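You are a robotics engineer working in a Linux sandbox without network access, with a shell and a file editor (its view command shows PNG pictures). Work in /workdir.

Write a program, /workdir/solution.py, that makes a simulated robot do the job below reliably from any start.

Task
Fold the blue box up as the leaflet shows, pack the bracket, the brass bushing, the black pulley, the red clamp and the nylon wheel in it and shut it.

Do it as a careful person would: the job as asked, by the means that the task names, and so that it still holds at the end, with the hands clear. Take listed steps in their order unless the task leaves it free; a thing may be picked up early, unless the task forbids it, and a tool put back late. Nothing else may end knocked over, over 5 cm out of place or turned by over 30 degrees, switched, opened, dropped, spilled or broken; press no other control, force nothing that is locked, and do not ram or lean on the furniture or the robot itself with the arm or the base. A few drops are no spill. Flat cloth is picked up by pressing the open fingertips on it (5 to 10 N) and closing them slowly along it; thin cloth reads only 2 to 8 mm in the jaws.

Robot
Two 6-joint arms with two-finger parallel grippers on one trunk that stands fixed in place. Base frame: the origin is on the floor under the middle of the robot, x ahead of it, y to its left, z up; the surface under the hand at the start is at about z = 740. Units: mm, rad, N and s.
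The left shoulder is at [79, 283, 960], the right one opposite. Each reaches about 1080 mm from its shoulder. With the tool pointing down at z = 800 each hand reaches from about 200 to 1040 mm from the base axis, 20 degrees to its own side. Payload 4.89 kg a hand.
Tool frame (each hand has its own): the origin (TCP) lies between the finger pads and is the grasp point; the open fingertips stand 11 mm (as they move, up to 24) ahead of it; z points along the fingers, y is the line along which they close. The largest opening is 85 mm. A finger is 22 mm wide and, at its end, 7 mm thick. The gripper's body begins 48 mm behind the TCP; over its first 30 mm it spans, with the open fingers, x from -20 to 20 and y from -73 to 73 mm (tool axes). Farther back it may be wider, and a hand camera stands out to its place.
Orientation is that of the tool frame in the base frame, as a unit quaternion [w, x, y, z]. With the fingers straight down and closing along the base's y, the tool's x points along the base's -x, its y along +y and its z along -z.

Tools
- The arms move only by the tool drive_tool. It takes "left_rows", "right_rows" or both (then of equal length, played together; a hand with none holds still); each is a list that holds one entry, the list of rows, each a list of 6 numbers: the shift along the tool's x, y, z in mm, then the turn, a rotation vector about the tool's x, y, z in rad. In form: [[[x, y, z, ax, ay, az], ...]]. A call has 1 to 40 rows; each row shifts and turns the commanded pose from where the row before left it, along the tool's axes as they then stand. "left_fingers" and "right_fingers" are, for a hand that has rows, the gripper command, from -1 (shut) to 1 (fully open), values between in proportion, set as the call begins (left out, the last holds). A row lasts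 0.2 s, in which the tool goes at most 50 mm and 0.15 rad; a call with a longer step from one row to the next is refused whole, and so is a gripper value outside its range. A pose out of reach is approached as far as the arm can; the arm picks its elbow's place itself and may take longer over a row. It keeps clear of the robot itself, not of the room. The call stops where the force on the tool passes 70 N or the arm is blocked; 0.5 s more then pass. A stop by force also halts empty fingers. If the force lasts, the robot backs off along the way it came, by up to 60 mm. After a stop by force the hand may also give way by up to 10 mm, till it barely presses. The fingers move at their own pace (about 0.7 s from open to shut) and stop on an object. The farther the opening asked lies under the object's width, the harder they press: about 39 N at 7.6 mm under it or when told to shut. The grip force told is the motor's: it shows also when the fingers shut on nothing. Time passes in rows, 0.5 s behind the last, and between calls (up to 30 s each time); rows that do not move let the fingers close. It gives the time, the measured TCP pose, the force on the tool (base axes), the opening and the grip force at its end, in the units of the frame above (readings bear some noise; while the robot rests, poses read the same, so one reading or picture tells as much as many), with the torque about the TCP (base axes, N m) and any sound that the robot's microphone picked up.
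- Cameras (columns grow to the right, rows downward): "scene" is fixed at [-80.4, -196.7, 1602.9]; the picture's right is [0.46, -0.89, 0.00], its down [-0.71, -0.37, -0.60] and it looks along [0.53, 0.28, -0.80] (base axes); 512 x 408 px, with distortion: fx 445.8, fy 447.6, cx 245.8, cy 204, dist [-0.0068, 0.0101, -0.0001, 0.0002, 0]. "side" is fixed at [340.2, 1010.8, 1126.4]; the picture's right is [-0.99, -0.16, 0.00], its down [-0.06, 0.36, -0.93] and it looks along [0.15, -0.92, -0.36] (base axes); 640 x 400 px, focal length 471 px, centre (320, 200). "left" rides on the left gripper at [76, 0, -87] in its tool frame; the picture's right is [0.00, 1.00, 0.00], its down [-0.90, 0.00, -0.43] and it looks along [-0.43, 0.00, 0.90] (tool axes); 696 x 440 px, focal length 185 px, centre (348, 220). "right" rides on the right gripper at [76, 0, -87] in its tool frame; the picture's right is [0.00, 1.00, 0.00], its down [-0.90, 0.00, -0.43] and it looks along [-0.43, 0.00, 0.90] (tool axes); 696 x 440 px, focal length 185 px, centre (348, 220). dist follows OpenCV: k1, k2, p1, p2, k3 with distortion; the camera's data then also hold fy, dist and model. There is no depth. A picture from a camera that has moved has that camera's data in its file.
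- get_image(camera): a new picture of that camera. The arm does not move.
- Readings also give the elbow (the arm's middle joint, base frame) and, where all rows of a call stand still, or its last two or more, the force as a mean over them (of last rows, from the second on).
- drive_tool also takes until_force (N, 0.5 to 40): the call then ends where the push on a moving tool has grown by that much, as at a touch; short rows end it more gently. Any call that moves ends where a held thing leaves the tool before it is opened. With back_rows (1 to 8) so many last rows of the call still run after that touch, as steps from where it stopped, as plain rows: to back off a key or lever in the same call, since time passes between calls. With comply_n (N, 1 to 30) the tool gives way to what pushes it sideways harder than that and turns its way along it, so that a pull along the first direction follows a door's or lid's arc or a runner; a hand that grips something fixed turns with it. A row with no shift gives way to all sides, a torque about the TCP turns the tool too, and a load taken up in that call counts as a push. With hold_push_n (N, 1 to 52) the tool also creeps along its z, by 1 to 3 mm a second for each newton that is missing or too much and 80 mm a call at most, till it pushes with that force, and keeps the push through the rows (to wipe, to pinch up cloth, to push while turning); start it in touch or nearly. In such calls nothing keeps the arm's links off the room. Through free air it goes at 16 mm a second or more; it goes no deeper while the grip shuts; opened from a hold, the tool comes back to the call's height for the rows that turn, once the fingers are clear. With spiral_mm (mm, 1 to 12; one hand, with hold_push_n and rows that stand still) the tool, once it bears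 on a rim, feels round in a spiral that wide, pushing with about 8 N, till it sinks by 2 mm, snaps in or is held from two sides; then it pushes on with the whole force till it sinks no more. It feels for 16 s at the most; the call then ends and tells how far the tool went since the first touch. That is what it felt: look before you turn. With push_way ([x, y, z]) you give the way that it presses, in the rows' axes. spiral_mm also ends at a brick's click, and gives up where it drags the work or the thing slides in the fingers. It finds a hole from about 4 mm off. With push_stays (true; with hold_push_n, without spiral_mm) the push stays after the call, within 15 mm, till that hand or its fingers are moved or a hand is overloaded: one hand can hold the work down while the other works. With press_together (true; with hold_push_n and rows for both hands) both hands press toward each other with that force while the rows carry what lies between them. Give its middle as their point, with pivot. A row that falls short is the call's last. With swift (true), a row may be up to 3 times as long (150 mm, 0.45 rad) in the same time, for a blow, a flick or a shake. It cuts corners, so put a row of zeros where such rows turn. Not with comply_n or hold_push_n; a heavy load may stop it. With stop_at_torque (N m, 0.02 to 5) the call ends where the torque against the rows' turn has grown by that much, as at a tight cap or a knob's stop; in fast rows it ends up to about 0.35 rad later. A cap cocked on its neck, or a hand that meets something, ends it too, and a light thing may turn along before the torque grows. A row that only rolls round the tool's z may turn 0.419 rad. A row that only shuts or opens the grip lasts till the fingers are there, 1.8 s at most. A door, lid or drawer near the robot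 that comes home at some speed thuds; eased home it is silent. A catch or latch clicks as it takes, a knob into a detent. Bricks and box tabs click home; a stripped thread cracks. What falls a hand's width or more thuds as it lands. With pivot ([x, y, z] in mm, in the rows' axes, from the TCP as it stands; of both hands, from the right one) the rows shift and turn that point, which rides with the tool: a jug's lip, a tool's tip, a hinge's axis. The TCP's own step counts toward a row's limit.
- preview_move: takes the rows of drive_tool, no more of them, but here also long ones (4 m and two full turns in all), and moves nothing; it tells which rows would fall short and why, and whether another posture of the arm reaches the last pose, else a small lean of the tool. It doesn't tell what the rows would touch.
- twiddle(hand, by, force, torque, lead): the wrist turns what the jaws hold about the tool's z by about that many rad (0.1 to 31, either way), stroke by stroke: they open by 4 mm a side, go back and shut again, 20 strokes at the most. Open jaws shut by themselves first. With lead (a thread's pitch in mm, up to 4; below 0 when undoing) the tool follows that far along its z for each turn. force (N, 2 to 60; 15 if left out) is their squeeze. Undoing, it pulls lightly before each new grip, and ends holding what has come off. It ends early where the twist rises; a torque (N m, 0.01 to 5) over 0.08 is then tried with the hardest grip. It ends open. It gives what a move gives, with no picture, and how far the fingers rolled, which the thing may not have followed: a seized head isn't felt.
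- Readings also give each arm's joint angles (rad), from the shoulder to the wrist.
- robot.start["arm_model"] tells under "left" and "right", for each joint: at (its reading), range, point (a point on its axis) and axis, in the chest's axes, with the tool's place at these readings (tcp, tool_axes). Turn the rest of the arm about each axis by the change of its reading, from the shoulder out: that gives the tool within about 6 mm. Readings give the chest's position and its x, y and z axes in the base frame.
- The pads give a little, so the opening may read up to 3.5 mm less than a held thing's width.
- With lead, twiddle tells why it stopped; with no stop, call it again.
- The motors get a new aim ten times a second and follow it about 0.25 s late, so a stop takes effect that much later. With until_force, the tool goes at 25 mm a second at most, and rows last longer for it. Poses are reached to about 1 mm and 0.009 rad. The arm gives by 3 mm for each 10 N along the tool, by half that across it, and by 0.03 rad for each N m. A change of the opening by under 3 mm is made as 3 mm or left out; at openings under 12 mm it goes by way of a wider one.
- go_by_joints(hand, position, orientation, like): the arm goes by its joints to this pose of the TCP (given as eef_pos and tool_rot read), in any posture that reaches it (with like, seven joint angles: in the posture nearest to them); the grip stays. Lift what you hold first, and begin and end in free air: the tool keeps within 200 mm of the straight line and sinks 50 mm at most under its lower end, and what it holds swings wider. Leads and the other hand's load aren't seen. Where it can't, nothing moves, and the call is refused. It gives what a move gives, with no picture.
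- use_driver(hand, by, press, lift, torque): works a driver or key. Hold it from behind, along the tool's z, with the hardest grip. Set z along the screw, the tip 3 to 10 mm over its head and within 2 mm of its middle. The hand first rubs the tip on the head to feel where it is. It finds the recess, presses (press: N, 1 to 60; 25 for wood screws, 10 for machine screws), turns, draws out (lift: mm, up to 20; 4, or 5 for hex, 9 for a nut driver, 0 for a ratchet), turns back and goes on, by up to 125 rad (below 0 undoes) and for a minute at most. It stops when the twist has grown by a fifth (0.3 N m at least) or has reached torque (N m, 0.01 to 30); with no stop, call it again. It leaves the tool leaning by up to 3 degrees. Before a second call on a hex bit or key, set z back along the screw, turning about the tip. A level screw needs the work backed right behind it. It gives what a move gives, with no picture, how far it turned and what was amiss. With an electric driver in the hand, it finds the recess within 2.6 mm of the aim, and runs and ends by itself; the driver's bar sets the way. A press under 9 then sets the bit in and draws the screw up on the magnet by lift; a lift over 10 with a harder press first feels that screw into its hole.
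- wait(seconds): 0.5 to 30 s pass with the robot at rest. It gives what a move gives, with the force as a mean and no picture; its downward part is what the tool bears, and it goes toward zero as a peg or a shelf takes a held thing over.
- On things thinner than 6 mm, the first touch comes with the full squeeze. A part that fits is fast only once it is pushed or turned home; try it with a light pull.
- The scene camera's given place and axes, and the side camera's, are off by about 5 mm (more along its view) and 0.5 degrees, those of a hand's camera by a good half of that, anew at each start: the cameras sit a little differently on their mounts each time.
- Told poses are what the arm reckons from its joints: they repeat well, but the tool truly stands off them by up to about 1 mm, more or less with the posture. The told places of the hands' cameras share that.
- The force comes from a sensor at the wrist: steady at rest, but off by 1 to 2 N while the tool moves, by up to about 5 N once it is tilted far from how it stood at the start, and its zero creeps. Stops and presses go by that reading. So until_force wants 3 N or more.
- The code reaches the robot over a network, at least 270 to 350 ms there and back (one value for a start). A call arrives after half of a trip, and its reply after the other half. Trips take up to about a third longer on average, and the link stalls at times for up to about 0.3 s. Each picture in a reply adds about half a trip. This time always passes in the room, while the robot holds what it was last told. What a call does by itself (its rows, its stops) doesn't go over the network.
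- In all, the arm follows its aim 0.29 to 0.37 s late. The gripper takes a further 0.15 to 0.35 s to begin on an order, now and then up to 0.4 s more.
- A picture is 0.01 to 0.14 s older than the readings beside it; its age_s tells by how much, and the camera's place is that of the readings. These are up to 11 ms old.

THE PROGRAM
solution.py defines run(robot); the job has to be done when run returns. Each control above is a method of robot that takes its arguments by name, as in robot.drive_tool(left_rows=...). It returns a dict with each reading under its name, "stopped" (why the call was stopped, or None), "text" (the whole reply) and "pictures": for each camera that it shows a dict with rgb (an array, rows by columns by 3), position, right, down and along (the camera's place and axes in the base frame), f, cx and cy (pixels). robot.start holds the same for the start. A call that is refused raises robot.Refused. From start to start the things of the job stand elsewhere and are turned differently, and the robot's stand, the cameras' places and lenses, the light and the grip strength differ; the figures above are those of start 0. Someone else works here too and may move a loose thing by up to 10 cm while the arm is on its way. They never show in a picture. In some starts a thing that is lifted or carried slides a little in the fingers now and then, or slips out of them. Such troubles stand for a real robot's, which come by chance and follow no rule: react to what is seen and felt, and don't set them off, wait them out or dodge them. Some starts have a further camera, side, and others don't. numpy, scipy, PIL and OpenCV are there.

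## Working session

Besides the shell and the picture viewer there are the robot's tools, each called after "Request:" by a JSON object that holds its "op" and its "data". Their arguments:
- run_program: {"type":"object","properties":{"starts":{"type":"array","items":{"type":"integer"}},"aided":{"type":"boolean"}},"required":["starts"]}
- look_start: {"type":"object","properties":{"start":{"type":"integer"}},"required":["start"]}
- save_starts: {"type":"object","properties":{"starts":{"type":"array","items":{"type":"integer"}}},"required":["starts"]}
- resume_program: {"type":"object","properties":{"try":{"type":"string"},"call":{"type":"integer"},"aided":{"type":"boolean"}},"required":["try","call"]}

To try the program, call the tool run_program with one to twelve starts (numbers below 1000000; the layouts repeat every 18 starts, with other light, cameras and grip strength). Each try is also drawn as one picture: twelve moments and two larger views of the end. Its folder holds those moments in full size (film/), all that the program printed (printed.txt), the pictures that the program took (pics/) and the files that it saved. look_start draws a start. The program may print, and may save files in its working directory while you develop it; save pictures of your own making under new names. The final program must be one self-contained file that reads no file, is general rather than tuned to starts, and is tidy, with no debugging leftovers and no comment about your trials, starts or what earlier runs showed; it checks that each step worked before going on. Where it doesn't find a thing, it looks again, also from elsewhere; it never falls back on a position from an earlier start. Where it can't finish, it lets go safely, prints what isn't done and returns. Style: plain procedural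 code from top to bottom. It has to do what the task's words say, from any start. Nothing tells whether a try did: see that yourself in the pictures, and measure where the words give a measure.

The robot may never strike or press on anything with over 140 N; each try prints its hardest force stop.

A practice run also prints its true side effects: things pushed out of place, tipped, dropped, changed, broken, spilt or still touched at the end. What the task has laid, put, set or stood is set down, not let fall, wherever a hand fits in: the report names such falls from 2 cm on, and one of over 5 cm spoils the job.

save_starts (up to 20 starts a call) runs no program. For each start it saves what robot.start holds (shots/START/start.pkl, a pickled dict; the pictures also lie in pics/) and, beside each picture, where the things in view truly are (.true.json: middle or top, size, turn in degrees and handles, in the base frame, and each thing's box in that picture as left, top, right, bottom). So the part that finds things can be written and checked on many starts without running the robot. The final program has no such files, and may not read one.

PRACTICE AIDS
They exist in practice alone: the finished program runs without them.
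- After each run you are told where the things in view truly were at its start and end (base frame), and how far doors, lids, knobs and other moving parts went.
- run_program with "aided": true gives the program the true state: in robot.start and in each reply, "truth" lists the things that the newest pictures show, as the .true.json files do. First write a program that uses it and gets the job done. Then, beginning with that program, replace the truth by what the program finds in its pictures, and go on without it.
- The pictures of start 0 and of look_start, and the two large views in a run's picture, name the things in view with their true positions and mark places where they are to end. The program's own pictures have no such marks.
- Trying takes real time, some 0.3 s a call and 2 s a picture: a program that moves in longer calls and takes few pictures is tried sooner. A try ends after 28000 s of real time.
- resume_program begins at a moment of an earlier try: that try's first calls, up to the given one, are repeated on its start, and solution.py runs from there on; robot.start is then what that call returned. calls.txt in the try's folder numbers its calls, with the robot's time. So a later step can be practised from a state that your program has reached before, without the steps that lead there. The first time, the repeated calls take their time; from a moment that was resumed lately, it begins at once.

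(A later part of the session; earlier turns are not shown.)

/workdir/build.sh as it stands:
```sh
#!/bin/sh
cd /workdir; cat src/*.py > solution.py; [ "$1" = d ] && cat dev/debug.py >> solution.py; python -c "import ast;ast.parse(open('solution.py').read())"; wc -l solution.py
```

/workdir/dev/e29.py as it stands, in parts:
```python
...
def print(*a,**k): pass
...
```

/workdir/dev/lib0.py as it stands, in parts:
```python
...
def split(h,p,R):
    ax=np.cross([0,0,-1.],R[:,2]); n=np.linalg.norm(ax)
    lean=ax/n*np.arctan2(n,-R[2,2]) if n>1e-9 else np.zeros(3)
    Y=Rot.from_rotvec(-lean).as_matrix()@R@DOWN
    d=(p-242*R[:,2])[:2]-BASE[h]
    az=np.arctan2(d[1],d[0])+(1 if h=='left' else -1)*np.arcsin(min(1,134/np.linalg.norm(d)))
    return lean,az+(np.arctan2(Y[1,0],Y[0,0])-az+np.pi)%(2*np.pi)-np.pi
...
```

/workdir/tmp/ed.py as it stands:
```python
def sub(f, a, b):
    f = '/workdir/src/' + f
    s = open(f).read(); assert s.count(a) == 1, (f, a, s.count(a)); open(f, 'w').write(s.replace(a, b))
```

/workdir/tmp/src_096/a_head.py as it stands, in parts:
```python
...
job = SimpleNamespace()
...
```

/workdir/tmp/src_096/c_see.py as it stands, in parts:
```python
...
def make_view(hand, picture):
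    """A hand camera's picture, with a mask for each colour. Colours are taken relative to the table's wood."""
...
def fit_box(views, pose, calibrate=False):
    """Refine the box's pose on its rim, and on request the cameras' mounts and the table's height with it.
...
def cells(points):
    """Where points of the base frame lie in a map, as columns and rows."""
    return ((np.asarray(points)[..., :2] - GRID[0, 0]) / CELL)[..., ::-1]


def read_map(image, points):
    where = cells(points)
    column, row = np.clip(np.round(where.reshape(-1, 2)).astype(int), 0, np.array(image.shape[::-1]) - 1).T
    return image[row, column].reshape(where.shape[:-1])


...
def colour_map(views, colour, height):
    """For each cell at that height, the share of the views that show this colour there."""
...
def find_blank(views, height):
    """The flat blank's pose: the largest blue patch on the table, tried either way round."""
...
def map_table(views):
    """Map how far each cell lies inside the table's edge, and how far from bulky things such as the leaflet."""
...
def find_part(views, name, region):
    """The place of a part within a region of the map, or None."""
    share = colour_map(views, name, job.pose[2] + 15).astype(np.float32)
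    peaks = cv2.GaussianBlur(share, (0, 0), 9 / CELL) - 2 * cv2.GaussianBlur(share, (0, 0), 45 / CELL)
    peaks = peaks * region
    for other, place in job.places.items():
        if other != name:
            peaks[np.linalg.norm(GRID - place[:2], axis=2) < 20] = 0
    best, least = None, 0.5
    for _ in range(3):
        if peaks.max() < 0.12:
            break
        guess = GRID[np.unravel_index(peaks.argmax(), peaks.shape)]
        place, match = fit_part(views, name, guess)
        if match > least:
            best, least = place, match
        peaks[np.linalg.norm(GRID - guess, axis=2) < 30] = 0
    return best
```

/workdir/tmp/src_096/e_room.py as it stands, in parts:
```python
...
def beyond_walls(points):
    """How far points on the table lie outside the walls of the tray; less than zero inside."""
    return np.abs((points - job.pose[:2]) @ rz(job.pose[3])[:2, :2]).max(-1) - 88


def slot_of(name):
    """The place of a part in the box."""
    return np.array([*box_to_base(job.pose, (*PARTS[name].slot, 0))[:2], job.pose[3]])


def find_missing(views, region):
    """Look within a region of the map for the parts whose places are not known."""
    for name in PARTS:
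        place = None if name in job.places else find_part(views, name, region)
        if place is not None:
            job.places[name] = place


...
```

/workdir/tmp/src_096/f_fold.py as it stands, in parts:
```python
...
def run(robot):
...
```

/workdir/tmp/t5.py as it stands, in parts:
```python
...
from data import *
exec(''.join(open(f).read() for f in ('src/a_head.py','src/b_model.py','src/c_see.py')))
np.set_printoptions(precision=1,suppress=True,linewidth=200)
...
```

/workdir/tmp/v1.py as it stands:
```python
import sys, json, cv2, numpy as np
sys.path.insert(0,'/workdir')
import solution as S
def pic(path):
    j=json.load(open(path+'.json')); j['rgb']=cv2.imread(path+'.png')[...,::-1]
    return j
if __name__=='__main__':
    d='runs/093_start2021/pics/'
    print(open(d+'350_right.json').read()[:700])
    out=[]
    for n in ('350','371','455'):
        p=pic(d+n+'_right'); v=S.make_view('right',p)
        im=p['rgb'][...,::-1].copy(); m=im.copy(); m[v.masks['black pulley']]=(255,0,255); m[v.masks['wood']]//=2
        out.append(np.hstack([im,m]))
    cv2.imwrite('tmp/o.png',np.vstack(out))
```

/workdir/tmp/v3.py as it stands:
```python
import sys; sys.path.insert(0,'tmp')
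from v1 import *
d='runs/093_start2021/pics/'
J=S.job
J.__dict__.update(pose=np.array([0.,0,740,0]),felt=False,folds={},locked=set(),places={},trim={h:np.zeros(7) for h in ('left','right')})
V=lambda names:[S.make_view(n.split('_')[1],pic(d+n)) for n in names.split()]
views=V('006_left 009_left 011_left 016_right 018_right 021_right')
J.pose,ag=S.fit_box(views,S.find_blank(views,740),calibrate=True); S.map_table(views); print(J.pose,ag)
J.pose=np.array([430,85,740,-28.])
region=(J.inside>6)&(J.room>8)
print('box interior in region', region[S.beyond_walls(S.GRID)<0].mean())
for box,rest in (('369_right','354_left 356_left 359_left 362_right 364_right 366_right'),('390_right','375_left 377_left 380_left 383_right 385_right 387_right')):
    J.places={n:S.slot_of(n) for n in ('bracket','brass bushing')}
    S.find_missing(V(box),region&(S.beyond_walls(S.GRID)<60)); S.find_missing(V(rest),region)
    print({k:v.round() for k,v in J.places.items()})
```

Request:
{"op": "run_program", "data": {"starts": [2025,2026,2027,2028,2029,2030,2031,2032,2033]}}

```text
start 2025: the program ran to its end; ended at 1053 s after 391 calls; force stops 0; side effects: none; picture: runs/096_start2025/film.png
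truly, at the start (base frame, mm): blue box middle [410.0, 106.0, 741.0], turned 0.0 degrees; bracket middle [498.0, -163.0, 749.0], turned 109.0 degrees; blue box inside top [410.0, 108.0, 743.0], turned 0.0 degrees; brass bushing middle [222.0, -127.0, 750.0], turned 120.0 degrees; black pulley middle [338.0, -347.0, 749.0], turned -83.0 degrees; red clamp middle [564.0, -247.0, 749.0], turned 65.0 degrees; nylon wheel middle [371.0, -175.0, 750.0], turned -57.0 degrees; green work shirt middle [535.0, -644.0, 781.0], its own corners (two of the hem, then the upper outer ends) [[399.0, -600.0, 742.0], [535.0, -626.0, 741.0], [449.0, -720.0, 743.0], [465.0, -565.0, 741.0]], the middle of its top edge [674.0, -653.0, 749.0], 13% lying open; box leaflet middle [735.0, 21.0, 873.0], turned -101.0 degrees; blue box right side middle [526.0, 107.0, 741.0], turned to 0.0 degrees (shut 90.0, open 0.0); blue box right front ear middle [527.0, -5.0, 741.0], turned to -0.0 degrees (shut 90.0, open 0.0); blue box right back ear middle [525.0, 218.0, 741.0], turned to 0.0 degrees (shut 90.0, open 0.0); blue box front wall middle [411.0, -5.0, 741.0], turned to -0.0 degrees (shut 90.0, open 0.0); blue box wall top middle [411.0, -33.0, 741.0], turned to -0.0 degrees (shut 90.0, open 0.0); blue box back wall middle [409.0, 218.0, 741.0], turned to -0.0 degrees (shut 90.0, open 0.0); blue box inner wall middle [411.0, -60.0, 741.0], turned to 0.0 degrees (shut 90.0, open 0.0)
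truly, at the end (base frame, mm): blue box middle [435.0, 70.0, 741.0], turned -20.0 degrees; bracket middle [402.0, 116.0, 752.0], turned 160.0 degrees; blue box inside top [436.0, 72.0, 743.0], turned -20.0 degrees; brass bushing middle [448.0, 99.0, 753.0], turned 120.0 degrees; black pulley middle [491.0, 81.0, 752.0], turned -75.0 degrees; red clamp middle [389.0, 53.0, 752.0], turned -20.0 degrees; nylon wheel middle [456.0, 29.0, 753.0], turned -57.0 degrees; bronze half nut middle [518.0, 528.0, 761.0], turned -90.0 degrees; black thumb nut middle [470.0, 528.0, 754.0], turned -90.0 degrees; bronze half nut middle [518.0, 588.0, 761.0], turned -90.0 degrees; black thumb nut middle [470.0, 588.0, 754.0], turned -90.0 degrees; green work shirt middle [535.0, -644.0, 781.0], its own corners (two of the hem, then the upper outer ends) [[399.0, -600.0, 742.0], [535.0, -626.0, 741.0], [449.0, -720.0, 743.0], [465.0, -565.0, 741.0]], the middle of its top edge [674.0, -653.0, 749.0], 13% lying open; wing lock screw middle [518.0, 648.0, 766.0], turned -90.0 degrees; short lead screw middle [568.0, 618.0, 763.0], turned 180.0 degrees; brass thumb nut middle [470.0, 648.0, 754.0], turned -90.0 degrees; long lead screw middle [614.0, 618.0, 763.0], turned 180.0 degrees
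truly, parts that move: blue box right side turns from 90 (shut) to 0 (open) degrees: 0 at the start, 0 to 151.4 on the way, 90.3 at the end; blue box right front ear turns from 90 (shut) to 0 (open) degrees: -0 at the start, -47.2 to 151.3 on the way, 89.6 at the end; blue box right back ear turns from 90 (shut) to 0 (open) degrees: 0 at the start, -47.2 to 160.4 on the way, 91.6 at the end; blue box front wall turns from 90 (shut) to 0 (open) degrees: -0 at the start, -0.1 to 90.8 on the way, 89.4 at the end; blue box wall top turns from 90 (shut) to 0 (open) degrees: -0 at the start, -0 to 98.4 on the way, 88.7 at the end; blue box back wall turns from 90 (shut) to 0 (open) degrees: -0 at the start, -0.1 to 90.6 on the way, 87.6 at the end; blue box inner wall turns from 90 (shut) to 0 (open) degrees: 0 at the start, 0 to 108.6 on the way, 90.5 at the end; blue box lid flap turns from 90 (shut) to 0 (open) degrees: 0 at the start, -1.1 to 126 on the way, 87 at the end
While packing the black pulley: the black pulley is not in the fingers
The box is folded, packed and shut.

start 2026: the program ran to its end; ended at 1030 s after 368 calls; force stops 0; side effects: none; picture: runs/096_start2026/film.png
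truly, at the start (base frame, mm): blue box middle [464.0, 230.0, 741.0], turned 29.0 degrees; bracket middle [423.0, -68.0, 749.0], turned -111.0 degrees; blue box inside top [464.0, 231.0, 743.0], turned 29.0 degrees; brass bushing middle [653.0, -149.0, 750.0], turned -109.0 degrees; black pulley middle [352.0, -165.0, 749.0], turned -113.0 degrees; red clamp middle [696.0, -88.0, 749.0], turned 130.0 degrees; nylon wheel middle [490.0, -217.0, 750.0], turned -98.0 degrees; green work shirt middle [635.0, -494.0, 781.0], its own corners (two of the hem, then the upper outer ends) [[499.0, -450.0, 742.0], [635.0, -476.0, 741.0], [549.0, -570.0, 743.0], [565.0, -415.0, 741.0]], the middle of its top edge [774.0, -503.0, 749.0], 13% lying open; blue box front wall middle [518.0, 133.0, 741.0], turned to -0.0 degrees (shut 90.0, open 0.0); blue box right side middle [566.0, 286.0, 741.0], turned to 0.0 degrees (shut 90.0, open 0.0); blue box right front ear middle [620.0, 188.0, 741.0], turned to -0.0 degrees (shut 90.0, open 0.0); blue box wall top middle [532.0, 108.0, 741.0], turned to -0.0 degrees (shut 90.0, open 0.0); blue box inner wall middle [545.0, 84.0, 741.0], turned to -0.0 degrees (shut 90.0, open 0.0); box leaflet middle [783.0, 259.0, 873.0], turned -82.0 degrees; blue box back wall middle [411.0, 327.0, 741.0], turned to -0.0 degrees (shut 90.0, open 0.0); blue box left side middle [363.0, 174.0, 741.0], turned to 0.0 degrees (shut 90.0, open 0.0)
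truly, at the end (base frame, mm): blue box middle [505.0, 36.0, 741.0], turned 0.0 degrees; bracket middle [457.0, 68.0, 752.0], turned 180.0 degrees; blue box inside top [505.0, 37.0, 743.0], turned 0.0 degrees; brass bushing middle [506.0, 66.0, 753.0], turned -113.0 degrees; black pulley middle [553.0, 67.0, 752.0], turned -113.0 degrees; red clamp middle [469.0, 7.0, 752.0], turned 180.0 degrees; nylon wheel middle [540.0, 7.0, 753.0], turned -98.0 degrees; green work shirt middle [635.0, -494.0, 781.0], its own corners (two of the hem, then the upper outer ends) [[499.0, -450.0, 742.0], [635.0, -476.0, 741.0], [549.0, -570.0, 743.0], [565.0, -415.0, 741.0]], the middle of its top edge [774.0, -503.0, 749.0], 13% lying open; black thumb nut middle [570.0, 678.0, 754.0], turned -90.0 degrees; bronze half nut middle [618.0, 678.0, 761.0], turned -90.0 degrees; black thumb nut middle [570.0, 738.0, 754.0], turned -90.0 degrees; bronze half nut middle [618.0, 738.0, 761.0], turned -90.0 degrees
truly, parts that move: blue box front wall turns from 90 (shut) to 0 (open) degrees: -0 at the start, -0.1 to 90.8 on the way, 89.4 at the end; blue box right side turns from 90 (shut) to 0 (open) degrees: 0 at the start, 0 to 152.3 on the way, 90.7 at the end; blue box right front ear turns from 90 (shut) to 0 (open) degrees: -0 at the start, -50.6 to 154.1 on the way, 89.6 at the end; blue box wall top turns from 90 (shut) to 0 (open) degrees: -0 at the start, -0.2 to 98.5 on the way, 90.3 at the end; blue box inner wall turns from 90 (shut) to 0 (open) degrees: -0 at the start, -0 to 107.2 on the way, 88.9 at the end; blue box back wall turns from 90 (shut) to 0 (open) degrees: -0 at the start, -0 to 90.6 on the way, 87.6 at the end; blue box left side turns from 90 (shut) to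 0 (open) degrees: 0 at the start, 0 to 152 on the way, 90.3 at the end; blue box right lid wing turns from 90 (shut) to 0 (open) degrees: 0 at the start, 0 to 162.2 on the way, 96 at the end
The box is folded, packed and shut.

start 2027: the program ran to its end; ended at 959 s after 338 calls; force stops 0; side effects: none; picture: runs/096_start2027/film.png
truly, at the start (base frame, mm): blue box middle [536.0, 22.0, 741.0], turned 4.0 degrees; bracket middle [365.0, -305.0, 749.0], turned -146.0 degrees; blue box inside top [535.0, 23.0, 743.0], turned 4.0 degrees; brass bushing middle [690.0, -301.0, 750.0], turned 30.0 degrees; black pulley middle [384.0, -219.0, 749.0], turned 117.0 degrees; red clamp middle [632.0, -262.0, 749.0], turned -92.0 degrees; nylon wheel middle [469.0, -275.0, 750.0], turned -34.0 degrees; blue box right side middle [651.0, 30.0, 741.0], turned to 0.0 degrees (shut 90.0, open 0.0); box leaflet middle [797.0, 156.0, 873.0], turned -93.0 degrees; blue box right front ear middle [660.0, -82.0, 741.0], turned to -0.0 degrees (shut 90.0, open 0.0); blue box right back ear middle [643.0, 141.0, 741.0], turned to 0.0 degrees (shut 90.0, open 0.0); green work shirt middle [635.0, -644.0, 781.0], its own corners (two of the hem, then the upper outer ends) [[499.0, -600.0, 742.0], [635.0, -626.0, 741.0], [549.0, -720.0, 743.0], [565.0, -565.0, 741.0]], the middle of its top edge [774.0, -653.0, 749.0], 13% lying open; blue box front wall middle [544.0, -89.0, 741.0], turned to -0.0 degrees (shut 90.0, open 0.0); blue box back wall middle [527.0, 133.0, 741.0], turned to -0.0 degrees (shut 90.0, open 0.0); blue box wall top middle [546.0, -117.0, 741.0], turned to -0.0 degrees (shut 90.0, open 0.0); blue box inner wall middle [548.0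, -144.0, 741.0], turned to -0.0 degrees (shut 90.0, open 0.0)
truly, at the end (base frame, mm): blue box middle [498.0, 39.0, 741.0], turned -3.0 degrees; bracket middle [452.0, 74.0, 752.0], turned 177.0 degrees; blue box inside top [498.0, 40.0, 743.0], turned -3.0 degrees; brass bushing middle [501.0, 71.0, 753.0], turned 19.0 degrees; black pulley middle [549.0, 69.0, 752.0], turned 109.0 degrees; red clamp middle [462.0, 12.0, 752.0], turned -3.0 degrees; nylon wheel middle [532.0, 9.0, 753.0], turned -37.0 degrees; black thumb nut middle [570.0, 528.0, 754.0], turned -90.0 degrees; bronze half nut middle [618.0, 528.0, 761.0], turned -90.0 degrees; black thumb nut middle [570.0, 588.0, 754.0], turned -90.0 degrees; bronze half nut middle [618.0, 588.0, 761.0], turned -90.0 degrees; green work shirt middle [635.0, -644.0, 781.0], its own corners (two of the hem, then the upper outer ends) [[499.0, -600.0, 742.0], [635.0, -626.0, 741.0], [549.0, -720.0, 743.0], [565.0, -565.0, 741.0]], the middle of its top edge [774.0, -653.0, 749.0], 13% lying open; brass thumb nut middle [570.0, 648.0, 754.0], turned -90.0 degrees; wing lock screw middle [618.0, 648.0, 766.0], turned -90.0 degrees; short lead screw middle [668.0, 618.0, 763.0], turned 180.0 degrees; long lead screw middle [714.0, 618.0, 763.0], turned 180.0 degrees
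truly, parts that move: blue box right side turns from 90 (shut) to 0 (open) degrees: 0 at the start, 0 to 152.9 on the way, 90.9 at the end; blue box right front ear turns from 90 (shut) to 0 (open) degrees: -0 at the start, -52.7 to 153.7 on the way, 89.6 at the end; blue box right back ear turns from 90 (shut) to 0 (open) degrees: 0 at the start, -52.6 to 157.4 on the way, 91 at the end; blue box front wall turns from 90 (shut) to 0 (open) degrees: -0 at the start, -0.1 to 91 on the way, 89.4 at the end; blue box back wall turns from 90 (shut) to 0 (open) degrees: -0 at the start, -0.1 to 90.6 on the way, 87.9 at the end; blue box wall top turns from 90 (shut) to 0 (open) degrees: -0 at the start, -0 to 98.7 on the way, 89.3 at the end; blue box inner wall turns from 90 (shut) to 0 (open) degrees: -0 at the start, -0 to 107.7 on the way, 89.8 at the end; blue box lid flap turns from 90 (shut) to 0 (open) degrees: 0 at the start, -1.1 to 125.6 on the way, 86.4 at the end
The box is folded, packed and shut.

start 2028: the program ran to its end; ended at 977 s after 350 calls; force stops 0; side effects: none; picture: runs/096_start2028/film.png
truly, at the start (base frame, mm): blue box middle [494.0, 215.0, 741.0], turned -32.0 degrees; bracket middle [442.0, -41.0, 749.0], turned -5.0 degrees; blue box inside top [495.0, 216.0, 743.0], turned -32.0 degrees; brass bushing middle [639.0, -48.0, 750.0], turned 17.0 degrees; black pulley middle [518.0, -153.0, 749.0], turned 36.0 degrees; red clamp middle [362.0, -99.0, 749.0], turned -172.0 degrees; nylon wheel middle [643.0, 31.0, 750.0], turned 7.0 degrees; blue box right back ear middle [651.0, 248.0, 741.0], turned to 0.0 degrees (shut 90.0, open 0.0); blue box back wall middle [552.0, 309.0, 741.0], turned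 to -0.0 degrees (shut 90.0, open 0.0); blue box right lid wing middle [700.0, 347.0, 741.0], turned to 0.0 degrees (shut 90.0, open 0.0); blue box right side middle [593.0, 154.0, 741.0], turned to 0.0 degrees (shut 90.0, open 0.0); blue box lid middle [608.0, 400.0, 741.0], turned to 0.0 degrees (shut 90.0, open 0.0); box leaflet middle [852.0, 208.0, 873.0], turned -88.0 degrees; green work shirt middle [635.0, -494.0, 781.0], its own corners (two of the hem, then the upper outer ends) [[499.0, -450.0, 742.0], [635.0, -476.0, 741.0], [549.0, -571.0, 743.0], [565.0, -415.0, 741.0]], the middle of its top edge [774.0, -503.0, 749.0], 13% lying open; blue box left back ear middle [453.0, 370.0, 741.0], turned to 0.0 degrees (shut 90.0, open 0.0); blue box left lid wing middle [519.0, 458.0, 741.0], turned to 0.0 degrees (shut 90.0, open 0.0)
truly, at the end (base frame, mm): blue box middle [489.0, 165.0, 741.0], turned -16.0 degrees; bracket middle [452.0, 211.0, 752.0], turned -16.0 degrees; blue box inside top [489.0, 167.0, 743.0], turned -16.0 degrees; brass bushing middle [502.0, 197.0, 753.0], turned 20.0 degrees; black pulley middle [547.0, 183.0, 752.0], turned 40.0 degrees; red clamp middle [446.0, 149.0, 752.0], turned 163.0 degrees; nylon wheel middle [515.0, 129.0, 753.0], turned 11.0 degrees; green work shirt middle [635.0, -494.0, 781.0], its own corners (two of the hem, then the upper outer ends) [[499.0, -450.0, 742.0], [635.0, -476.0, 741.0], [549.0, -571.0, 743.0], [565.0, -415.0, 741.0]], the middle of its top edge [774.0, -503.0, 749.0], 13% lying open; black thumb nut middle [570.0, 678.0, 754.0], turned -90.0 degrees; bronze half nut middle [618.0, 678.0, 761.0], turned -90.0 degrees; blue box left back ear middle [451.0, 262.0, 765.0], turned to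 91.4 degrees (shut 90.0, open 0.0); blue box back wall middle [513.0, 249.0, 766.0], turned to 87.8 degrees (shut 90.0, open 0.0); black thumb nut middle [570.0, 738.0, 754.0], turned -90.0 degrees; bronze half nut middle [618.0, 738.0, 761.0], turned -90.0 degrees; blue box right back ear middle [573.0, 226.0, 765.0], turned to 92.9 degrees (shut 90.0, open 0.0); blue box lid middle [491.0, 172.0, 789.0], turned to 93.3 degrees (shut 90.0, open 0.0)
truly, parts that move: blue box right back ear turns from 90 (shut) to 0 (open) degrees: 0 at the start, -37.8 to 162.6 on the way, 92.9 at the end; blue box back wall turns from 90 (shut) to 0 (open) degrees: -0 at the start, -0 to 90.6 on the way, 87.8 at the end; blue box right lid wing turns from 90 (shut) to 0 (open) degrees: 0 at the start, 0 to 159.6 on the way, 94.4 at the end; blue box right side turns from 90 (shut) to 0 (open) degrees: 0 at the start, 0 to 149 on the way, 91 at the end; blue box lid turns from 90 (shut) to 0 (open) degrees: 0 at the start, -1.9 to 93.3 on the way, 93.3 at the end; blue box left back ear turns from 90 (shut) to 0 (open) degrees: 0 at the start, -43.4 to 159.7 on the way, 91.4 at the end; blue box left lid wing turns from 90 (shut) to 0 (open) degrees: 0 at the start, 0 to 157.4 on the way, 93 at the end; blue box lid flap turns from 90 (shut) to 0 (open) degrees: 0 at the start, -1.7 to 123.6 on the way, 86.4 at the end
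The box is folded, packed and shut.

start 2029: the program ran to its end; ended at 1091 s after 396 calls; force stops 0; side effects: none; picture: runs/096_start2029/film.png
truly, at the start (base frame, mm): blue box middle [449.0, 175.0, 741.0], turned 14.0 degrees; bracket middle [452.0, -129.0, 749.0], turned 155.0 degrees; blue box inside top [448.0, 177.0, 743.0], turned 14.0 degrees; brass bushing middle [468.0, -199.0, 750.0], turned 43.0 degrees; black pulley middle [555.0, -49.0, 749.0], turned 86.0 degrees; red clamp middle [380.0, -75.0, 749.0], turned -17.0 degrees; nylon wheel middle [662.0, 22.0, 750.0], turned 71.0 degrees; blue box right back ear middle [535.0, 310.0, 741.0], turned to 0.0 degrees (shut 90.0, open 0.0); blue box right side middle [561.0, 203.0, 741.0], turned to 0.0 degrees (shut 90.0, open 0.0); blue box right lid wing middle [499.0, 414.0, 741.0], turned to 0.0 degrees (shut 90.0, open 0.0); box leaflet middle [852.0, 127.0, 873.0], turned -95.0 degrees; blue box right front ear middle [588.0, 93.0, 741.0], turned to -0.0 degrees (shut 90.0, open 0.0); blue box back wall middle [422.0, 283.0, 741.0], turned to -0.0 degrees (shut 90.0, open 0.0); green work shirt middle [635.0, -544.0, 781.0], its own corners (two of the hem, then the upper outer ends) [[499.0, -500.0, 742.0], [635.0, -526.0, 741.0], [549.0, -620.0, 743.0], [565.0, -465.0, 741.0]], the middle of its top edge [774.0, -553.0, 749.0], 13% lying open; blue box lid middle [397.0, 386.0, 741.0], turned to 0.0 degrees (shut 90.0, open 0.0); blue box front wall middle [475.0, 67.0, 741.0], turned to -0.0 degrees (shut 90.0, open 0.0)
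truly, at the end (base frame, mm): blue box middle [488.0, 165.0, 741.0], turned -11.0 degrees; bracket middle [444.0, 203.0, 752.0], turned 169.0 degrees; blue box inside top [488.0, 166.0, 743.0], turned -11.0 degrees; brass bushing middle [493.0, 195.0, 753.0], turned 42.0 degrees; black pulley middle [540.0, 186.0, 752.0], turned 85.0 degrees; red clamp middle [445.0, 140.0, 752.0], turned -11.0 degrees; nylon wheel middle [515.0, 128.0, 753.0], turned 63.0 degrees; green work shirt middle [635.0, -544.0, 781.0], its own corners (two of the hem, then the upper outer ends) [[499.0, -500.0, 742.0], [635.0, -526.0, 741.0], [549.0, -620.0, 743.0], [565.0, -465.0, 741.0]], the middle of its top edge [774.0, -553.0, 749.0], 13% lying open; black thumb nut middle [570.0, 628.0, 754.0], turned -90.0 degrees; bronze half nut middle [618.0, 628.0, 761.0], turned -90.0 degrees; black thumb nut middle [570.0, 688.0, 754.0], turned -90.0 degrees; bronze half nut middle [618.0, 688.0, 761.0], turned -90.0 degrees; blue box left back ear middle [441.0, 257.0, 765.0], turned to 93.1 degrees (shut 90.0, open 0.0); blue box back wall middle [505.0, 251.0, 766.0], turned to 87.8 degrees (shut 90.0, open 0.0); brass thumb nut middle [570.0, 748.0, 754.0], turned -90.0 degrees; wing lock screw middle [618.0, 748.0, 766.0], turned -90.0 degrees
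truly, parts that move: blue box right back ear turns from 90 (shut) to 0 (open) degrees: 0 at the start, -45.6 to 160.5 on the way, 92.2 at the end; blue box right side turns from 90 (shut) to 0 (open) degrees: 0 at the start, 0 to 151 on the way, 91.1 at the end; blue box right lid wing turns from 90 (shut) to 0 (open) degrees: 0 at the start, 0 to 160.6 on the way, 95 at the end; blue box right front ear turns from 90 (shut) to 0 (open) degrees: -0 at the start, -45.6 to 153.4 on the way, 89.6 at the end; blue box back wall turns from 90 (shut) to 0 (open) degrees: -0 at the start, -0.1 to 90.6 on the way, 87.8 at the end; blue box lid turns from 90 (shut) to 0 (open) degrees: 0 at the start, -1.3 to 92.8 on the way, 92.8 at the end; blue box front wall turns from 90 (shut) to 0 (open) degrees: -0 at the start, -0 to 91 on the way, 89.4 at the end; blue box lid flap turns from 90 (shut) to 0 (open) degrees: 0 at the start, -1.1 to 127 on the way, 86.9 at the end
While packing the bracket: stopped in row 7 (right hand): the held thing left the tool; the commanded pose is now the measured one
The box is folded, packed and shut.

start 2030: the program ran to its end; ended at 1044 s after 379 calls; force stops 0; side effects: none; picture: runs/096_start2030/film.png
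truly, at the start (base frame, mm): blue box middle [496.0, 172.0, 741.0], turned 31.0 degrees; bracket middle [624.0, -170.0, 749.0], turned 126.0 degrees; blue box inside top [495.0, 174.0, 743.0], turned 31.0 degrees; brass bushing middle [531.0, -102.0, 750.0], turned 6.0 degrees; black pulley middle [465.0, -81.0, 749.0], turned 65.0 degrees; red clamp middle [699.0, -61.0, 749.0], turned -93.0 degrees; nylon wheel middle [638.0, -45.0, 750.0], turned 27.0 degrees; green work shirt middle [685.0, -544.0, 781.0], its own corners (two of the hem, then the upper outer ends) [[549.0, -500.0, 742.0], [685.0, -526.0, 741.0], [599.0, -620.0, 743.0], [615.0, -465.0, 741.0]], the middle of its top edge [824.0, -553.0, 749.0], 13% lying open; blue box right back ear middle [539.0, 327.0, 741.0], turned to 0.0 degrees (shut 90.0, open 0.0); blue box right side middle [596.0, 231.0, 741.0], turned to 0.0 degrees (shut 90.0, open 0.0); blue box right lid wing middle [475.0, 416.0, 741.0], turned to 0.0 degrees (shut 90.0, open 0.0); blue box back wall middle [439.0, 268.0, 741.0], turned to -0.0 degrees (shut 90.0, open 0.0); blue box right front ear middle [653.0, 135.0, 741.0], turned to -0.0 degrees (shut 90.0, open 0.0); blue box lid middle [385.0, 359.0, 741.0], turned to -0.0 degrees (shut 90.0, open 0.0); box leaflet middle [848.0, 123.0, 873.0], turned -85.0 degrees; blue box front wall middle [553.0, 76.0, 741.0], turned to -0.0 degrees (shut 90.0, open 0.0)
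truly, at the end (base frame, mm): blue box middle [529.0, 134.0, 741.0], turned -8.0 degrees; bracket middle [488.0, 174.0, 752.0], turned 171.0 degrees; blue box inside top [529.0, 136.0, 743.0], turned -8.0 degrees; brass bushing middle [536.0, 166.0, 753.0], turned 15.0 degrees; black pulley middle [582.0, 160.0, 752.0], turned 66.0 degrees; red clamp middle [488.0, 112.0, 752.0], turned -99.0 degrees; nylon wheel middle [560.0, 102.0, 753.0], turned 29.0 degrees; green work shirt middle [685.0, -544.0, 781.0], its own corners (two of the hem, then the upper outer ends) [[549.0, -500.0, 742.0], [685.0, -526.0, 741.0], [599.0, -620.0, 743.0], [615.0, -465.0, 741.0]], the middle of its top edge [824.0, -553.0, 749.0], 13% lying open; black thumb nut middle [620.0, 628.0, 754.0], turned -90.0 degrees; bronze half nut middle [668.0, 628.0, 761.0], turned -90.0 degrees; black thumb nut middle [620.0, 688.0, 754.0], turned -90.0 degrees; bronze half nut middle [668.0, 688.0, 761.0], turned -90.0 degrees; blue box left back ear middle [478.0, 225.0, 765.0], turned to 91.7 degrees (shut 90.0, open 0.0); blue box back wall middle [542.0, 221.0, 766.0], turned to 87.6 degrees (shut 90.0, open 0.0); brass thumb nut middle [620.0, 748.0, 754.0], turned -90.0 degrees; wing lock screw middle [668.0, 748.0, 766.0], turned -90.0 degrees
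truly, parts that move: blue box right back ear turns from 90 (shut) to 0 (open) degrees: 0 at the start, -47.8 to 160.6 on the way, 91.9 at the end; blue box right side turns from 90 (shut) to 0 (open) degrees: 0 at the start, 0 to 151.5 on the way, 91.2 at the end; blue box right lid wing turns from 90 (shut) to 0 (open) degrees: 0 at the start, 0 to 163.2 on the way, 96.6 at the end; blue box back wall turns from 90 (shut) to 0 (open) degrees: -0 at the start, -0.1 to 90.6 on the way, 87.6 at the end; blue box right front ear turns from 90 (shut) to 0 (open) degrees: -0 at the start, -47.8 to 154.9 on the way, 89.6 at the end; blue box lid turns from 90 (shut) to 0 (open) degrees: -0 at the start, -1.2 to 92.5 on the way, 92.5 at the end; blue box front wall turns from 90 (shut) to 0 (open) degrees: -0 at the start, -0.1 to 91 on the way, 89.4 at the end; blue box lid flap turns from 90 (shut) to 0 (open) degrees: 0 at the start, -1.4 to 126.5 on the way, 87.2 at the end
The box is folded, packed and shut.

start 2031: the program ran to its end; ended at 1111 s after 407 calls; force stops 0; side effects: none; picture: runs/096_start2031/film.png
truly, at the start (base frame, mm): blue box middle [442.0, 57.0, 741.0], turned 17.0 degrees; bracket middle [575.0, -322.0, 749.0], turned 100.0 degrees; blue box inside top [442.0, 59.0, 743.0], turned 17.0 degrees; brass bushing middle [402.0, -227.0, 750.0], turned 17.0 degrees; black pulley middle [431.0, -345.0, 749.0], turned 81.0 degrees; red clamp middle [679.0, -221.0, 749.0], turned -67.0 degrees; nylon wheel middle [592.0, -164.0, 750.0], turned -112.0 degrees; box leaflet middle [759.0, 108.0, 873.0], turned -91.0 degrees; blue box right side middle [553.0, 90.0, 741.0], turned to 0.0 degrees (shut 90.0, open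 0.0); blue box right front ear middle [586.0, -18.0, 741.0], turned to -0.0 degrees (shut 90.0, open 0.0); blue box right back ear middle [522.0, 196.0, 741.0], turned to 0.0 degrees (shut 90.0, open 0.0); green work shirt middle [635.0, -644.0, 781.0], its own corners (two of the hem, then the upper outer ends) [[499.0, -600.0, 742.0], [635.0, -626.0, 741.0], [549.0, -720.0, 743.0], [565.0, -565.0, 741.0]], the middle of its top edge [774.0, -653.0, 749.0], 13% lying open; blue box front wall middle [474.0, -50.0, 741.0], turned to -0.0 degrees (shut 90.0, open 0.0); blue box wall top middle [482.0, -76.0, 741.0], turned to -0.0 degrees (shut 90.0, open 0.0); blue box inner wall middle [490.0, -103.0, 741.0], turned to -0.0 degrees (shut 90.0, open 0.0); blue box back wall middle [410.0, 164.0, 741.0], turned to -0.0 degrees (shut 90.0, open 0.0)
truly, at the end (base frame, mm): blue box middle [478.0, -7.0, 741.0], turned 0.0 degrees; bracket middle [429.0, 25.0, 752.0], turned 180.0 degrees; blue box inside top [478.0, -5.0, 743.0], turned 0.0 degrees; brass bushing middle [479.0, 24.0, 753.0], turned 23.0 degrees; black pulley middle [526.0, 24.0, 752.0], turned 80.0 degrees; red clamp middle [442.0, -36.0, 752.0], turned 0.0 degrees; nylon wheel middle [512.0, -36.0, 753.0], turned -113.0 degrees; black thumb nut middle [570.0, 528.0, 754.0], turned -90.0 degrees; bronze half nut middle [618.0, 528.0, 761.0], turned -90.0 degrees; black thumb nut middle [570.0, 588.0, 754.0], turned -90.0 degrees; bronze half nut middle [618.0, 588.0, 761.0], turned -90.0 degrees; brass thumb nut middle [570.0, 648.0, 754.0], turned -90.0 degrees; green work shirt middle [635.0, -644.0, 781.0], its own corners (two of the hem, then the upper outer ends) [[499.0, -600.0, 742.0],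 [635.0, -626.0, 741.0], [549.0, -720.0, 743.0], [565.0, -565.0, 741.0]], the middle of its top edge [774.0, -653.0, 749.0], 13% lying open; wing lock screw middle [618.0, 648.0, 766.0], turned -90.0 degrees; short lead screw middle [668.0, 618.0, 763.0], turned 180.0 degrees; long lead screw middle [714.0, 618.0, 763.0], turned 180.0 degrees
truly, parts that move: blue box right side turns from 90 (shut) to 0 (open) degrees: 0 at the start, 0 to 151.7 on the way, 91.2 at the end; blue box right front ear turns from 90 (shut) to 0 (open) degrees: -0 at the start, -48.4 to 155.2 on the way, 89.6 at the end; blue box right back ear turns from 90 (shut) to 0 (open) degrees: 0 at the start, -48.4 to 159.8 on the way, 91.8 at the end; blue box front wall turns from 90 (shut) to 0 (open) degrees: -0 at the start, -0 to 91 on the way, 89.4 at the end; blue box wall top turns from 90 (shut) to 0 (open) degrees: -0 at the start, -0 to 98.8 on the way, 90.1 at the end; blue box inner wall turns from 90 (shut) to 0 (open) degrees: -0 at the start, -0 to 107.8 on the way, 89.1 at the end; blue box back wall turns from 90 (shut) to 0 (open) degrees: -0 at the start, -0.1 to 90.6 on the way, 87.7 at the end; blue box lid flap turns from 90 (shut) to 0 (open) degrees: 0 at the start, -1.5 to 125.9 on the way, 87.2 at the end
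While getting ready: the brass bushing is not in the fingers
While packing the brass bushing: stopped in row 6 (right hand): the held thing left the tool; the commanded pose is now the measured one
The box is folded, packed and shut.

start 2032: the program ran to its end; ended at 1211 s after 441 calls; force stops 0; side effects: none; picture: runs/096_start2032/film.png
truly, at the start (base frame, mm): blue box middle [557.0, 245.0, 741.0], turned 3.0 degrees; bracket middle [569.0, -201.0, 749.0], turned -99.0 degrees; blue box inside top [557.0, 246.0, 743.0], turned 3.0 degrees; brass bushing middle [507.0, -24.0, 750.0], turned 36.0 degrees; black pulley middle [382.0, -3.0, 749.0], turned -119.0 degrees; red clamp middle [376.0, 161.0, 749.0], turned 64.0 degrees; nylon wheel middle [687.0, -38.0, 750.0], turned -130.0 degrees; box leaflet middle [789.0, 302.0, 873.0], turned -86.0 degrees; blue box right back ear middle [667.0, 362.0, 741.0], turned to 0.0 degrees (shut 90.0, open 0.0); blue box right side middle [673.0, 251.0, 741.0], turned to -0.0 degrees (shut 90.0, open 0.0); blue box back wall middle [551.0, 356.0, 741.0], turned to 0.0 degrees (shut 90.0, open 0.0); blue box right lid wing middle [651.0, 471.0, 741.0], turned to 0.0 degrees (shut 90.0, open 0.0); blue box right front ear middle [679.0, 139.0, 741.0], turned to -0.0 degrees (shut 90.0, open 0.0); blue box lid middle [545.0, 462.0, 741.0], turned to 0.0 degrees (shut 90.0, open 0.0); blue box front wall middle [563.0, 133.0, 741.0], turned to -0.0 degrees (shut 90.0, open 0.0); green work shirt middle [635.0, -494.0, 781.0], its own corners (two of the hem, then the upper outer ends) [[499.0, -450.0, 742.0], [635.0, -476.0, 741.0], [549.0, -571.0, 743.0], [565.0, -415.0, 741.0]], the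 middle of its top edge [774.0, -503.0, 749.0], 13% lying open
truly, at the end (base frame, mm): blue box middle [505.0, 50.0, 741.0], turned -2.0 degrees; bracket middle [458.0, 83.0, 752.0], turned 179.0 degrees; blue box inside top [505.0, 52.0, 743.0], turned -2.0 degrees; brass bushing middle [508.0, 81.0, 753.0], turned 4.0 degrees; black pulley middle [556.0, 81.0, 752.0], turned -120.0 degrees; red clamp middle [469.0, 21.0, 752.0], turned -1.0 degrees; nylon wheel middle [541.0, 21.0, 753.0], turned -132.0 degrees; green work shirt middle [635.0, -494.0, 781.0], its own corners (two of the hem, then the upper outer ends) [[499.0, -450.0, 742.0], [635.0, -476.0, 741.0], [549.0, -571.0, 743.0], [565.0, -415.0, 741.0]], the middle of its top edge [774.0, -503.0, 749.0], 13% lying open; black thumb nut middle [570.0, 678.0, 754.0], turned -90.0 degrees; bronze half nut middle [618.0, 678.0, 761.0], turned -90.0 degrees; black thumb nut middle [570.0, 738.0, 754.0], turned -90.0 degrees; bronze half nut middle [618.0, 738.0, 761.0], turned -90.0 degrees; box leaflet middle [789.0, 302.0, 873.0], turned -86.0 degrees; brass thumb nut middle [570.0, 798.0, 754.0], turned -90.0 degrees
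truly, parts that move: blue box right back ear turns from 90 (shut) to 0 (open) degrees: 0 at the start, -29.8 to 161.4 on the way, 92.4 at the end; blue box right side turns from 90 (shut) to 0 (open) degrees: -0 at the start, -0 to 147.2 on the way, 90.6 at the end; blue box back wall turns from 90 (shut) to 0 (open) degrees: 0 at the start, 0 to 90.6 on the way, 87.7 at the end; blue box right lid wing turns from 90 (shut) to 0 (open) degrees: 0 at the start, 0 to 161.6 on the way, 95.7 at the end; blue box right front ear turns from 90 (shut) to 0 (open) degrees: -0 at the start, -29.9 to 152.7 on the way, 89.6 at the end; blue box lid turns from 90 (shut) to 0 (open) degrees: 0 at the start, -1.2 to 93 on the way, 93 at the end; blue box front wall turns from 90 (shut) to 0 (open) degrees: -0 at the start, -0.1 to 91.1 on the way, 89.4 at the end; blue box wall top turns from 90 (shut) to 0 (open) degrees: -0 at the start, -0.2 to 98.8 on the way, 88.6 at the end
While getting ready: stopped in row 6 (right hand): the held thing left the tool; the commanded pose is now the measured one
While packing the red clamp: stopped in row 3 (right hand): the held thing left the tool; the commanded pose is now the measured one
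The box is folded, packed and shut.

start 2033: the program ran to its end; ended at 1085 s after 396 calls; force stops 0; side effects: none; picture: runs/096_start2033/film.png
truly, at the start (base frame, mm): blue box middle [455.0, 244.0, 741.0], turned 15.0 degrees; bracket middle [349.0, -186.0, 749.0], turned -99.0 degrees; blue box inside top [455.0, 246.0, 743.0], turned 15.0 degrees; brass bushing middle [404.0, -1.0, 750.0], turned 32.0 degrees; black pulley middle [558.0, -135.0, 749.0], turned 73.0 degrees; red clamp middle [300.0, -25.0, 749.0], turned 94.0 degrees; nylon wheel middle [463.0, -43.0, 750.0], turned -6.0 degrees; blue box right side middle [567.0, 275.0, 741.0], turned to 0.0 degrees (shut 90.0, open 0.0); blue box right back ear middle [538.0, 382.0, 741.0], turned to 0.0 degrees (shut 90.0, open 0.0); blue box right front ear middle [597.0, 167.0, 741.0], turned to -0.0 degrees (shut 90.0, open 0.0); blue box back wall middle [426.0, 352.0, 741.0], turned to -0.0 degrees (shut 90.0, open 0.0); blue box front wall middle [485.0, 137.0, 741.0], turned to -0.0 degrees (shut 90.0, open 0.0); blue box wall top middle [493.0, 110.0, 741.0], turned to -0.0 degrees (shut 90.0, open 0.0); blue box inner wall middle [500.0, 84.0, 741.0], turned to -0.0 degrees (shut 90.0, open 0.0); blue box left side middle [344.0, 213.0, 741.0], turned to 0.0 degrees (shut 90.0, open 0.0); blue box right lid wing middle [499.0, 485.0, 741.0], turned to 0.0 degrees (shut 90.0, open 0.0)
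truly, at the end (base frame, mm): blue box middle [524.0, 137.0, 741.0], turned -3.0 degrees; bracket middle [477.0, 171.0, 752.0], turned 178.0 degrees; blue box inside top [524.0, 138.0, 743.0], turned -3.0 degrees; brass bushing middle [527.0, 166.0, 753.0], turned 13.0 degrees; black pulley middle [573.0, 164.0, 752.0], turned 71.0 degrees; red clamp middle [484.0, 108.0, 752.0], turned 177.0 degrees; nylon wheel middle [556.0, 104.0, 753.0], turned -8.0 degrees; green work shirt middle [585.0, -494.0, 781.0], its own corners (two of the hem, then the upper outer ends) [[449.0, -450.0, 742.0], [585.0, -476.0, 741.0], [499.0, -571.0, 743.0], [515.0, -415.0, 741.0]], the middle of its top edge [724.0, -503.0, 749.0], 13% lying open; black thumb nut middle [520.0, 678.0, 754.0], turned -90.0 degrees; bronze half nut middle [568.0, 678.0, 761.0], turned -90.0 degrees; black thumb nut middle [520.0, 738.0, 754.0], turned -90.0 degrees; bronze half nut middle [568.0, 738.0, 761.0], turned -90.0 degrees; blue box left back ear middle [464.0, 222.0, 765.0], turned to 92.2 degrees (shut 90.0, open 0.0); blue box back wall middle [528.0, 224.0, 766.0], turned to 87.7 degrees (shut 90.0, open 0.0); short lead screw middle [618.0, 768.0, 763.0], turned 180.0 degrees; blue box right back ear middle [591.0, 216.0, 765.0], turned to 92.4 degrees (shut 90.0, open 0.0)
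truly, parts that move: blue box right side turns from 90 (shut) to 0 (open) degrees: 0 at the start, 0 to 154.3 on the way, 91.3 at the end; blue box right back ear turns from 90 (shut) to 0 (open) degrees: 0 at the start, -57.4 to 162.1 on the way, 92.4 at the end; blue box right front ear turns from 90 (shut) to 0 (open) degrees: -0 at the start, -57.4 to 155.4 on the way, 89.6 at the end; blue box back wall turns from 90 (shut) to 0 (open) degrees: -0 at the start, -0 to 90.6 on the way, 87.7 at the end; blue box front wall turns from 90 (shut) to 0 (open) degrees: -0 at the start, -0.1 to 91 on the way, 89.4 at the end; blue box wall top turns from 90 (shut) to 0 (open) degrees: -0 at the start, -0 to 98.8 on the way, 89.3 at the end; blue box inner wall turns from 90 (shut) to 0 (open) degrees: -0 at the start, -0 to 108.5 on the way, 89.9 at the end; blue box left side turns from 90 (shut) to 0 (open) degrees: 0 at the start, 0 to 151.4 on the way, 91.1 at the end
While packing the brass bushing: stopped in row 3 (right hand): the held thing left the tool; the commanded pose is now the measured one
The box is folded, packed and shut.
```

```bash
cd /workdir && cat >> tmp/v3.py <<'E'
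print('inside at mirage', S.read_map(J.inside,np.array([225,18.])), 'region', S.read_map(region,np.array([225,18.])))
_f=S.fit_part
def f(v,n,g):
    r=_f(v,n,g); print('  guess',g,'inside',S.read_map(J.inside,g),'->',r); return r
S.fit_part=f
for b in ('319','369','390','411','432','453'):
    J.places={n:S.slot_of(n) for n in ('bracket','brass bushing')}
    print(b,S.find_part(V(b+'_right'),'black pulley',region&(S.beyond_walls(S.GRID)<60)))
im=np.dstack([J.inside>6,J.inside>0,S.colour_map(views,'wood',740)>0.45]).astype(np.uint8)*120
cv2.circle(im,tuple(S.cells(np.array([225,18.])).astype(int)),2,(255,255,255),-1)
cv2.imwrite('tmp/o.png',cv2.resize(im,None,fx=2,fy=2,interpolation=0))
E
python tmp/v3.py
```

```text
[419.48822769  66.37546702 739.96970686 -21.07526427] 1291
box interior in region 1.0
{'bracket': array([403., 136., -28.]), 'brass bushing': array([448., 112., -28.]), 'black pulley': array([ 657., -168.,    0.]), 'red clamp': array([ 502., -208.,  -66.]), 'nylon wheel': array([ 508., -338.,    0.])}
{'bracket': array([403., 136., -28.]), 'brass bushing': array([448., 112., -28.]), 'black pulley': array([225.,  18.,   0.]), 'red clamp': array([ 502., -208.,  -66.]), 'nylon wheel': array([ 509., -337.,    0.])}
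inside at mirage -22.0 region False
  guess [536. 136.] inside 290.0 -> (array([547. , 131.5,   0. ]), 0.13281433072096233)
  guess [424. 192.] inside 178.0 -> (array([419.5, 196. ,   0. ]), 0.14973264622707205)
  guess [256.  24.] inside 10.0 -> (array([226.,  18.,   0.]), 0.5728101367735999)
319 [226.  18.   0.]
  guess [540. 132.] inside 294.0 -> (array([541., 136.,   0.]), 0.14275979557069846)
  guess [416. 196.] inside 170.0 -> (array([420., 196.,   0.]), 0.15383362647384535)
  guess [512. 144.] inside 266.0 -> (array([541., 136.,   0.]), 0.14275979557069846)
369 None
  guess [536. 136.] inside 290.0 -> (array([552., 130.,   0.]), 0.12710062067584704)
  guess [256.  24.] inside 10.0 -> (array([225. ,  18.5,   0. ]), 0.5961935019440225)
  guess [416. 196.] inside 170.0 -> (array([419., 196.,   0.]), 0.14746974460571083)
390 [225.   18.5   0. ]
  guess [536. 136.] inside 290.0 -> (array([546., 132.,   0.]), 0.1307210708117444)
  guess [256.  24.] inside 10.0 -> (array([224.,  14.,   0.]), 0.44370778528261634)
  guess [424. 192.] inside 178.0 -> (array([420., 196.,   0.]), 0.14728765577329547)
411 None
  guess [524. 140.] inside 278.0 -> (array([528., 138.,   0.]), 0.17806700936964528)
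  guess [256.  24.] inside 10.0 -> (array([224.,  19.,   0.]), 0.6292716820223864)
  guess [552. 128.] inside 306.0 -> (array([552., 128.,   0.]), 0.11774791554248117)
432 [224.  19.   0.]
  guess [540. 132.] inside 294.0 -> (array([550.5, 130. ,   0. ]), 0.13515898767034393)
  guess [256.  24.] inside 10.0 -> (array([224.,  14.,   0.]), 0.44601917175135264)
  guess [512. 144.] inside 266.0 -> (array([549.5, 140. ,   0. ]), 0.1343927744590848)
453 None
```

```bash
cd /workdir && python - <<'E'
import sys; sys.path.insert(0,'tmp')
from ed import sub
sub('c_see.py', "        if match > least:\n", "        if match > least and read_map(job.inside, place) > 0:\n")
E
./build.sh; python tmp/v3.py | grep -v guess
cat > tmp/v4.py <<'E'
# every box-from-above picture of the full runs: which parts are "found" near the box where none truly is?
import sys, glob, re; sys.path.insert(0,'tmp')
from v1 import *
J=S.job
from multiprocessing import Pool
def one(run):
    d=run+'/pics/'
    names=[p.split('/')[-1][:-4] for p in sorted(glob.glob(d+'*.png'))]
    names=[n for n in names if not n.startswith('000')]
    J.__dict__.update(pose=np.array([0.,0,740,0]),felt=False,folds={},locked=set(),places={},trim={h:np.zeros(7) for h in ('left','right')})
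    views=[S.make_view(n.split('_')[1],pic(d+n)) for n in names[:6]]
    J.pose,ag=S.fit_box(views,S.find_blank(views,740),calibrate=True); S.map_table(views)
    region=(J.inside>6)&(J.room>8)&(np.min([np.linalg.norm(S.GRID-b,axis=2) for b in ([79,283],[79,-283])],axis=0)<1015)
    log=[]
    _f=S.fit_part
    def f(v,n,g):
        r=_f(v,n,g); log.append((n,r[0],r[1])); return r
    S.fit_part=f
    S.find_missing(views,region)
    S.fit_part=_f
    s=run[-4:]+' '
    for n in S.PARTS:
        own=[m for k,p,m in log if k==n and np.linalg.norm(p[:2]-J.places[n][:2])<8]
        oth=[m for k,p,m in log if k==n and np.linalg.norm(p[:2]-J.places[n][:2])>=8]
        s+=f"{n.split()[-1]} {max(own):.2f}/{max(oth+[0]):.2f}  "
    return s
with Pool(4) as p:
    for s in p.map(one,sorted(glob.glob('runs/09[36]_*'))): print(s)
E
python tmp/v4.py
```

```text
1302 solution.py
[419.48822769  66.37546702 739.96970686 -21.07526427] 1291
box interior in region 1.0
{'bracket': array([403., 136., -28.]), 'brass bushing': array([448., 112., -28.]), 'black pulley': array([ 657., -168.,    0.]), 'red clamp': array([ 502., -208.,  -66.]), 'nylon wheel': array([ 508., -338.,    0.])}
{'bracket': array([403., 136., -28.]), 'brass bushing': array([448., 112., -28.]), 'black pulley': array([ 657., -168.,    0.]), 'red clamp': array([ 502., -208.,  -66.]), 'nylon wheel': array([ 509., -337.,    0.])}
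inside at mirage -22.0 region False
319 None
369 None
390 None
411 None
432 None
453 None
2016 bracket 0.71/0.33  bushing 0.81/0.40  pulley 0.79/0.32  clamp 0.85/0.00  wheel 0.70/0.49  
2017 bracket 0.76/0.15  bushing 0.82/0.00  pulley 0.82/0.32  clamp 0.82/0.00  wheel 0.73/0.26  
2018 bracket 0.71/0.17  bushing 0.80/0.42  pulley 0.83/0.30  clamp 0.85/0.00  wheel 0.74/0.23  
2019 bracket 0.71/0.19  bushing 0.81/0.00  pulley 0.80/0.09  clamp 0.84/0.00  wheel 0.72/0.32  
2020 bracket 0.76/0.19  bushing 0.81/0.00  pulley 0.78/0.35  clamp 0.84/0.00  wheel 0.75/0.25  
2021 bracket 0.76/0.32  bushing 0.81/0.00  pulley 0.83/0.31  clamp 0.83/0.00  wheel 0.73/0.30  
2022 bracket 0.69/0.17  bushing 0.80/0.00  pulley 0.83/0.10  clamp 0.83/0.00  wheel 0.74/0.22  
2023 bracket 0.71/0.17  bushing 0.81/0.00  pulley 0.84/0.16  clamp 0.84/0.00  wheel 0.74/0.16  
2024 bracket 0.73/0.29  bushing 0.78/0.05  pulley 0.80/0.21  clamp 0.83/0.00  wheel 0.70/0.21  
2025 bracket 0.73/0.16  bushing 0.81/0.00  pulley 0.84/0.11  clamp 0.82/0.00  wheel 0.72/0.23  
2026 bracket 0.68/0.00  bushing 0.82/0.00  pulley 0.81/0.35  clamp 0.82/0.00  wheel 0.74/0.20  
2027 bracket 0.72/0.17  bushing 0.83/0.06  pulley 0.83/0.22  clamp 0.81/0.00  wheel 0.73/0.19  
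2028 bracket 0.69/0.19  bushing 0.81/0.00  pulley 0.82/0.28  clamp 0.85/0.00  wheel 0.74/0.28  
2029 bracket 0.73/0.17  bushing 0.81/0.00  pulley 0.84/0.28  clamp 0.83/0.00  wheel 0.73/0.15  
2030 bracket 0.71/0.15  bushing 0.80/0.00  pulley 0.83/0.10  clamp 0.84/0.00  wheel 0.73/0.22  
2031 bracket 0.75/0.18  bushing 0.82/0.00  pulley 0.83/0.35  clamp 0.82/0.00  wheel 0.74/0.20  
2032 bracket 0.68/0.17  bushing 0.80/0.00  pulley 0.82/0.29  clamp 0.83/0.00  wheel 0.71/0.20  
2033 bracket 0.75/0.20  bushing 0.81/0.00  pulley 0.81/0.30  clamp 0.85/0.00  wheel 0.74/0.27  
```

```bash
cd /workdir && ./build.sh && awk 'length > 120 {print FILENAME": "FNR": "length}' solution.py; cp solution.py tmp/solution_097.py; rm -rf tmp/src_097; cp -r src tmp/src_097; md5sum solution.py
```

```text
1302 solution.py
e325bd036e9884a02002aa0e9d057f5d  solution.py
```

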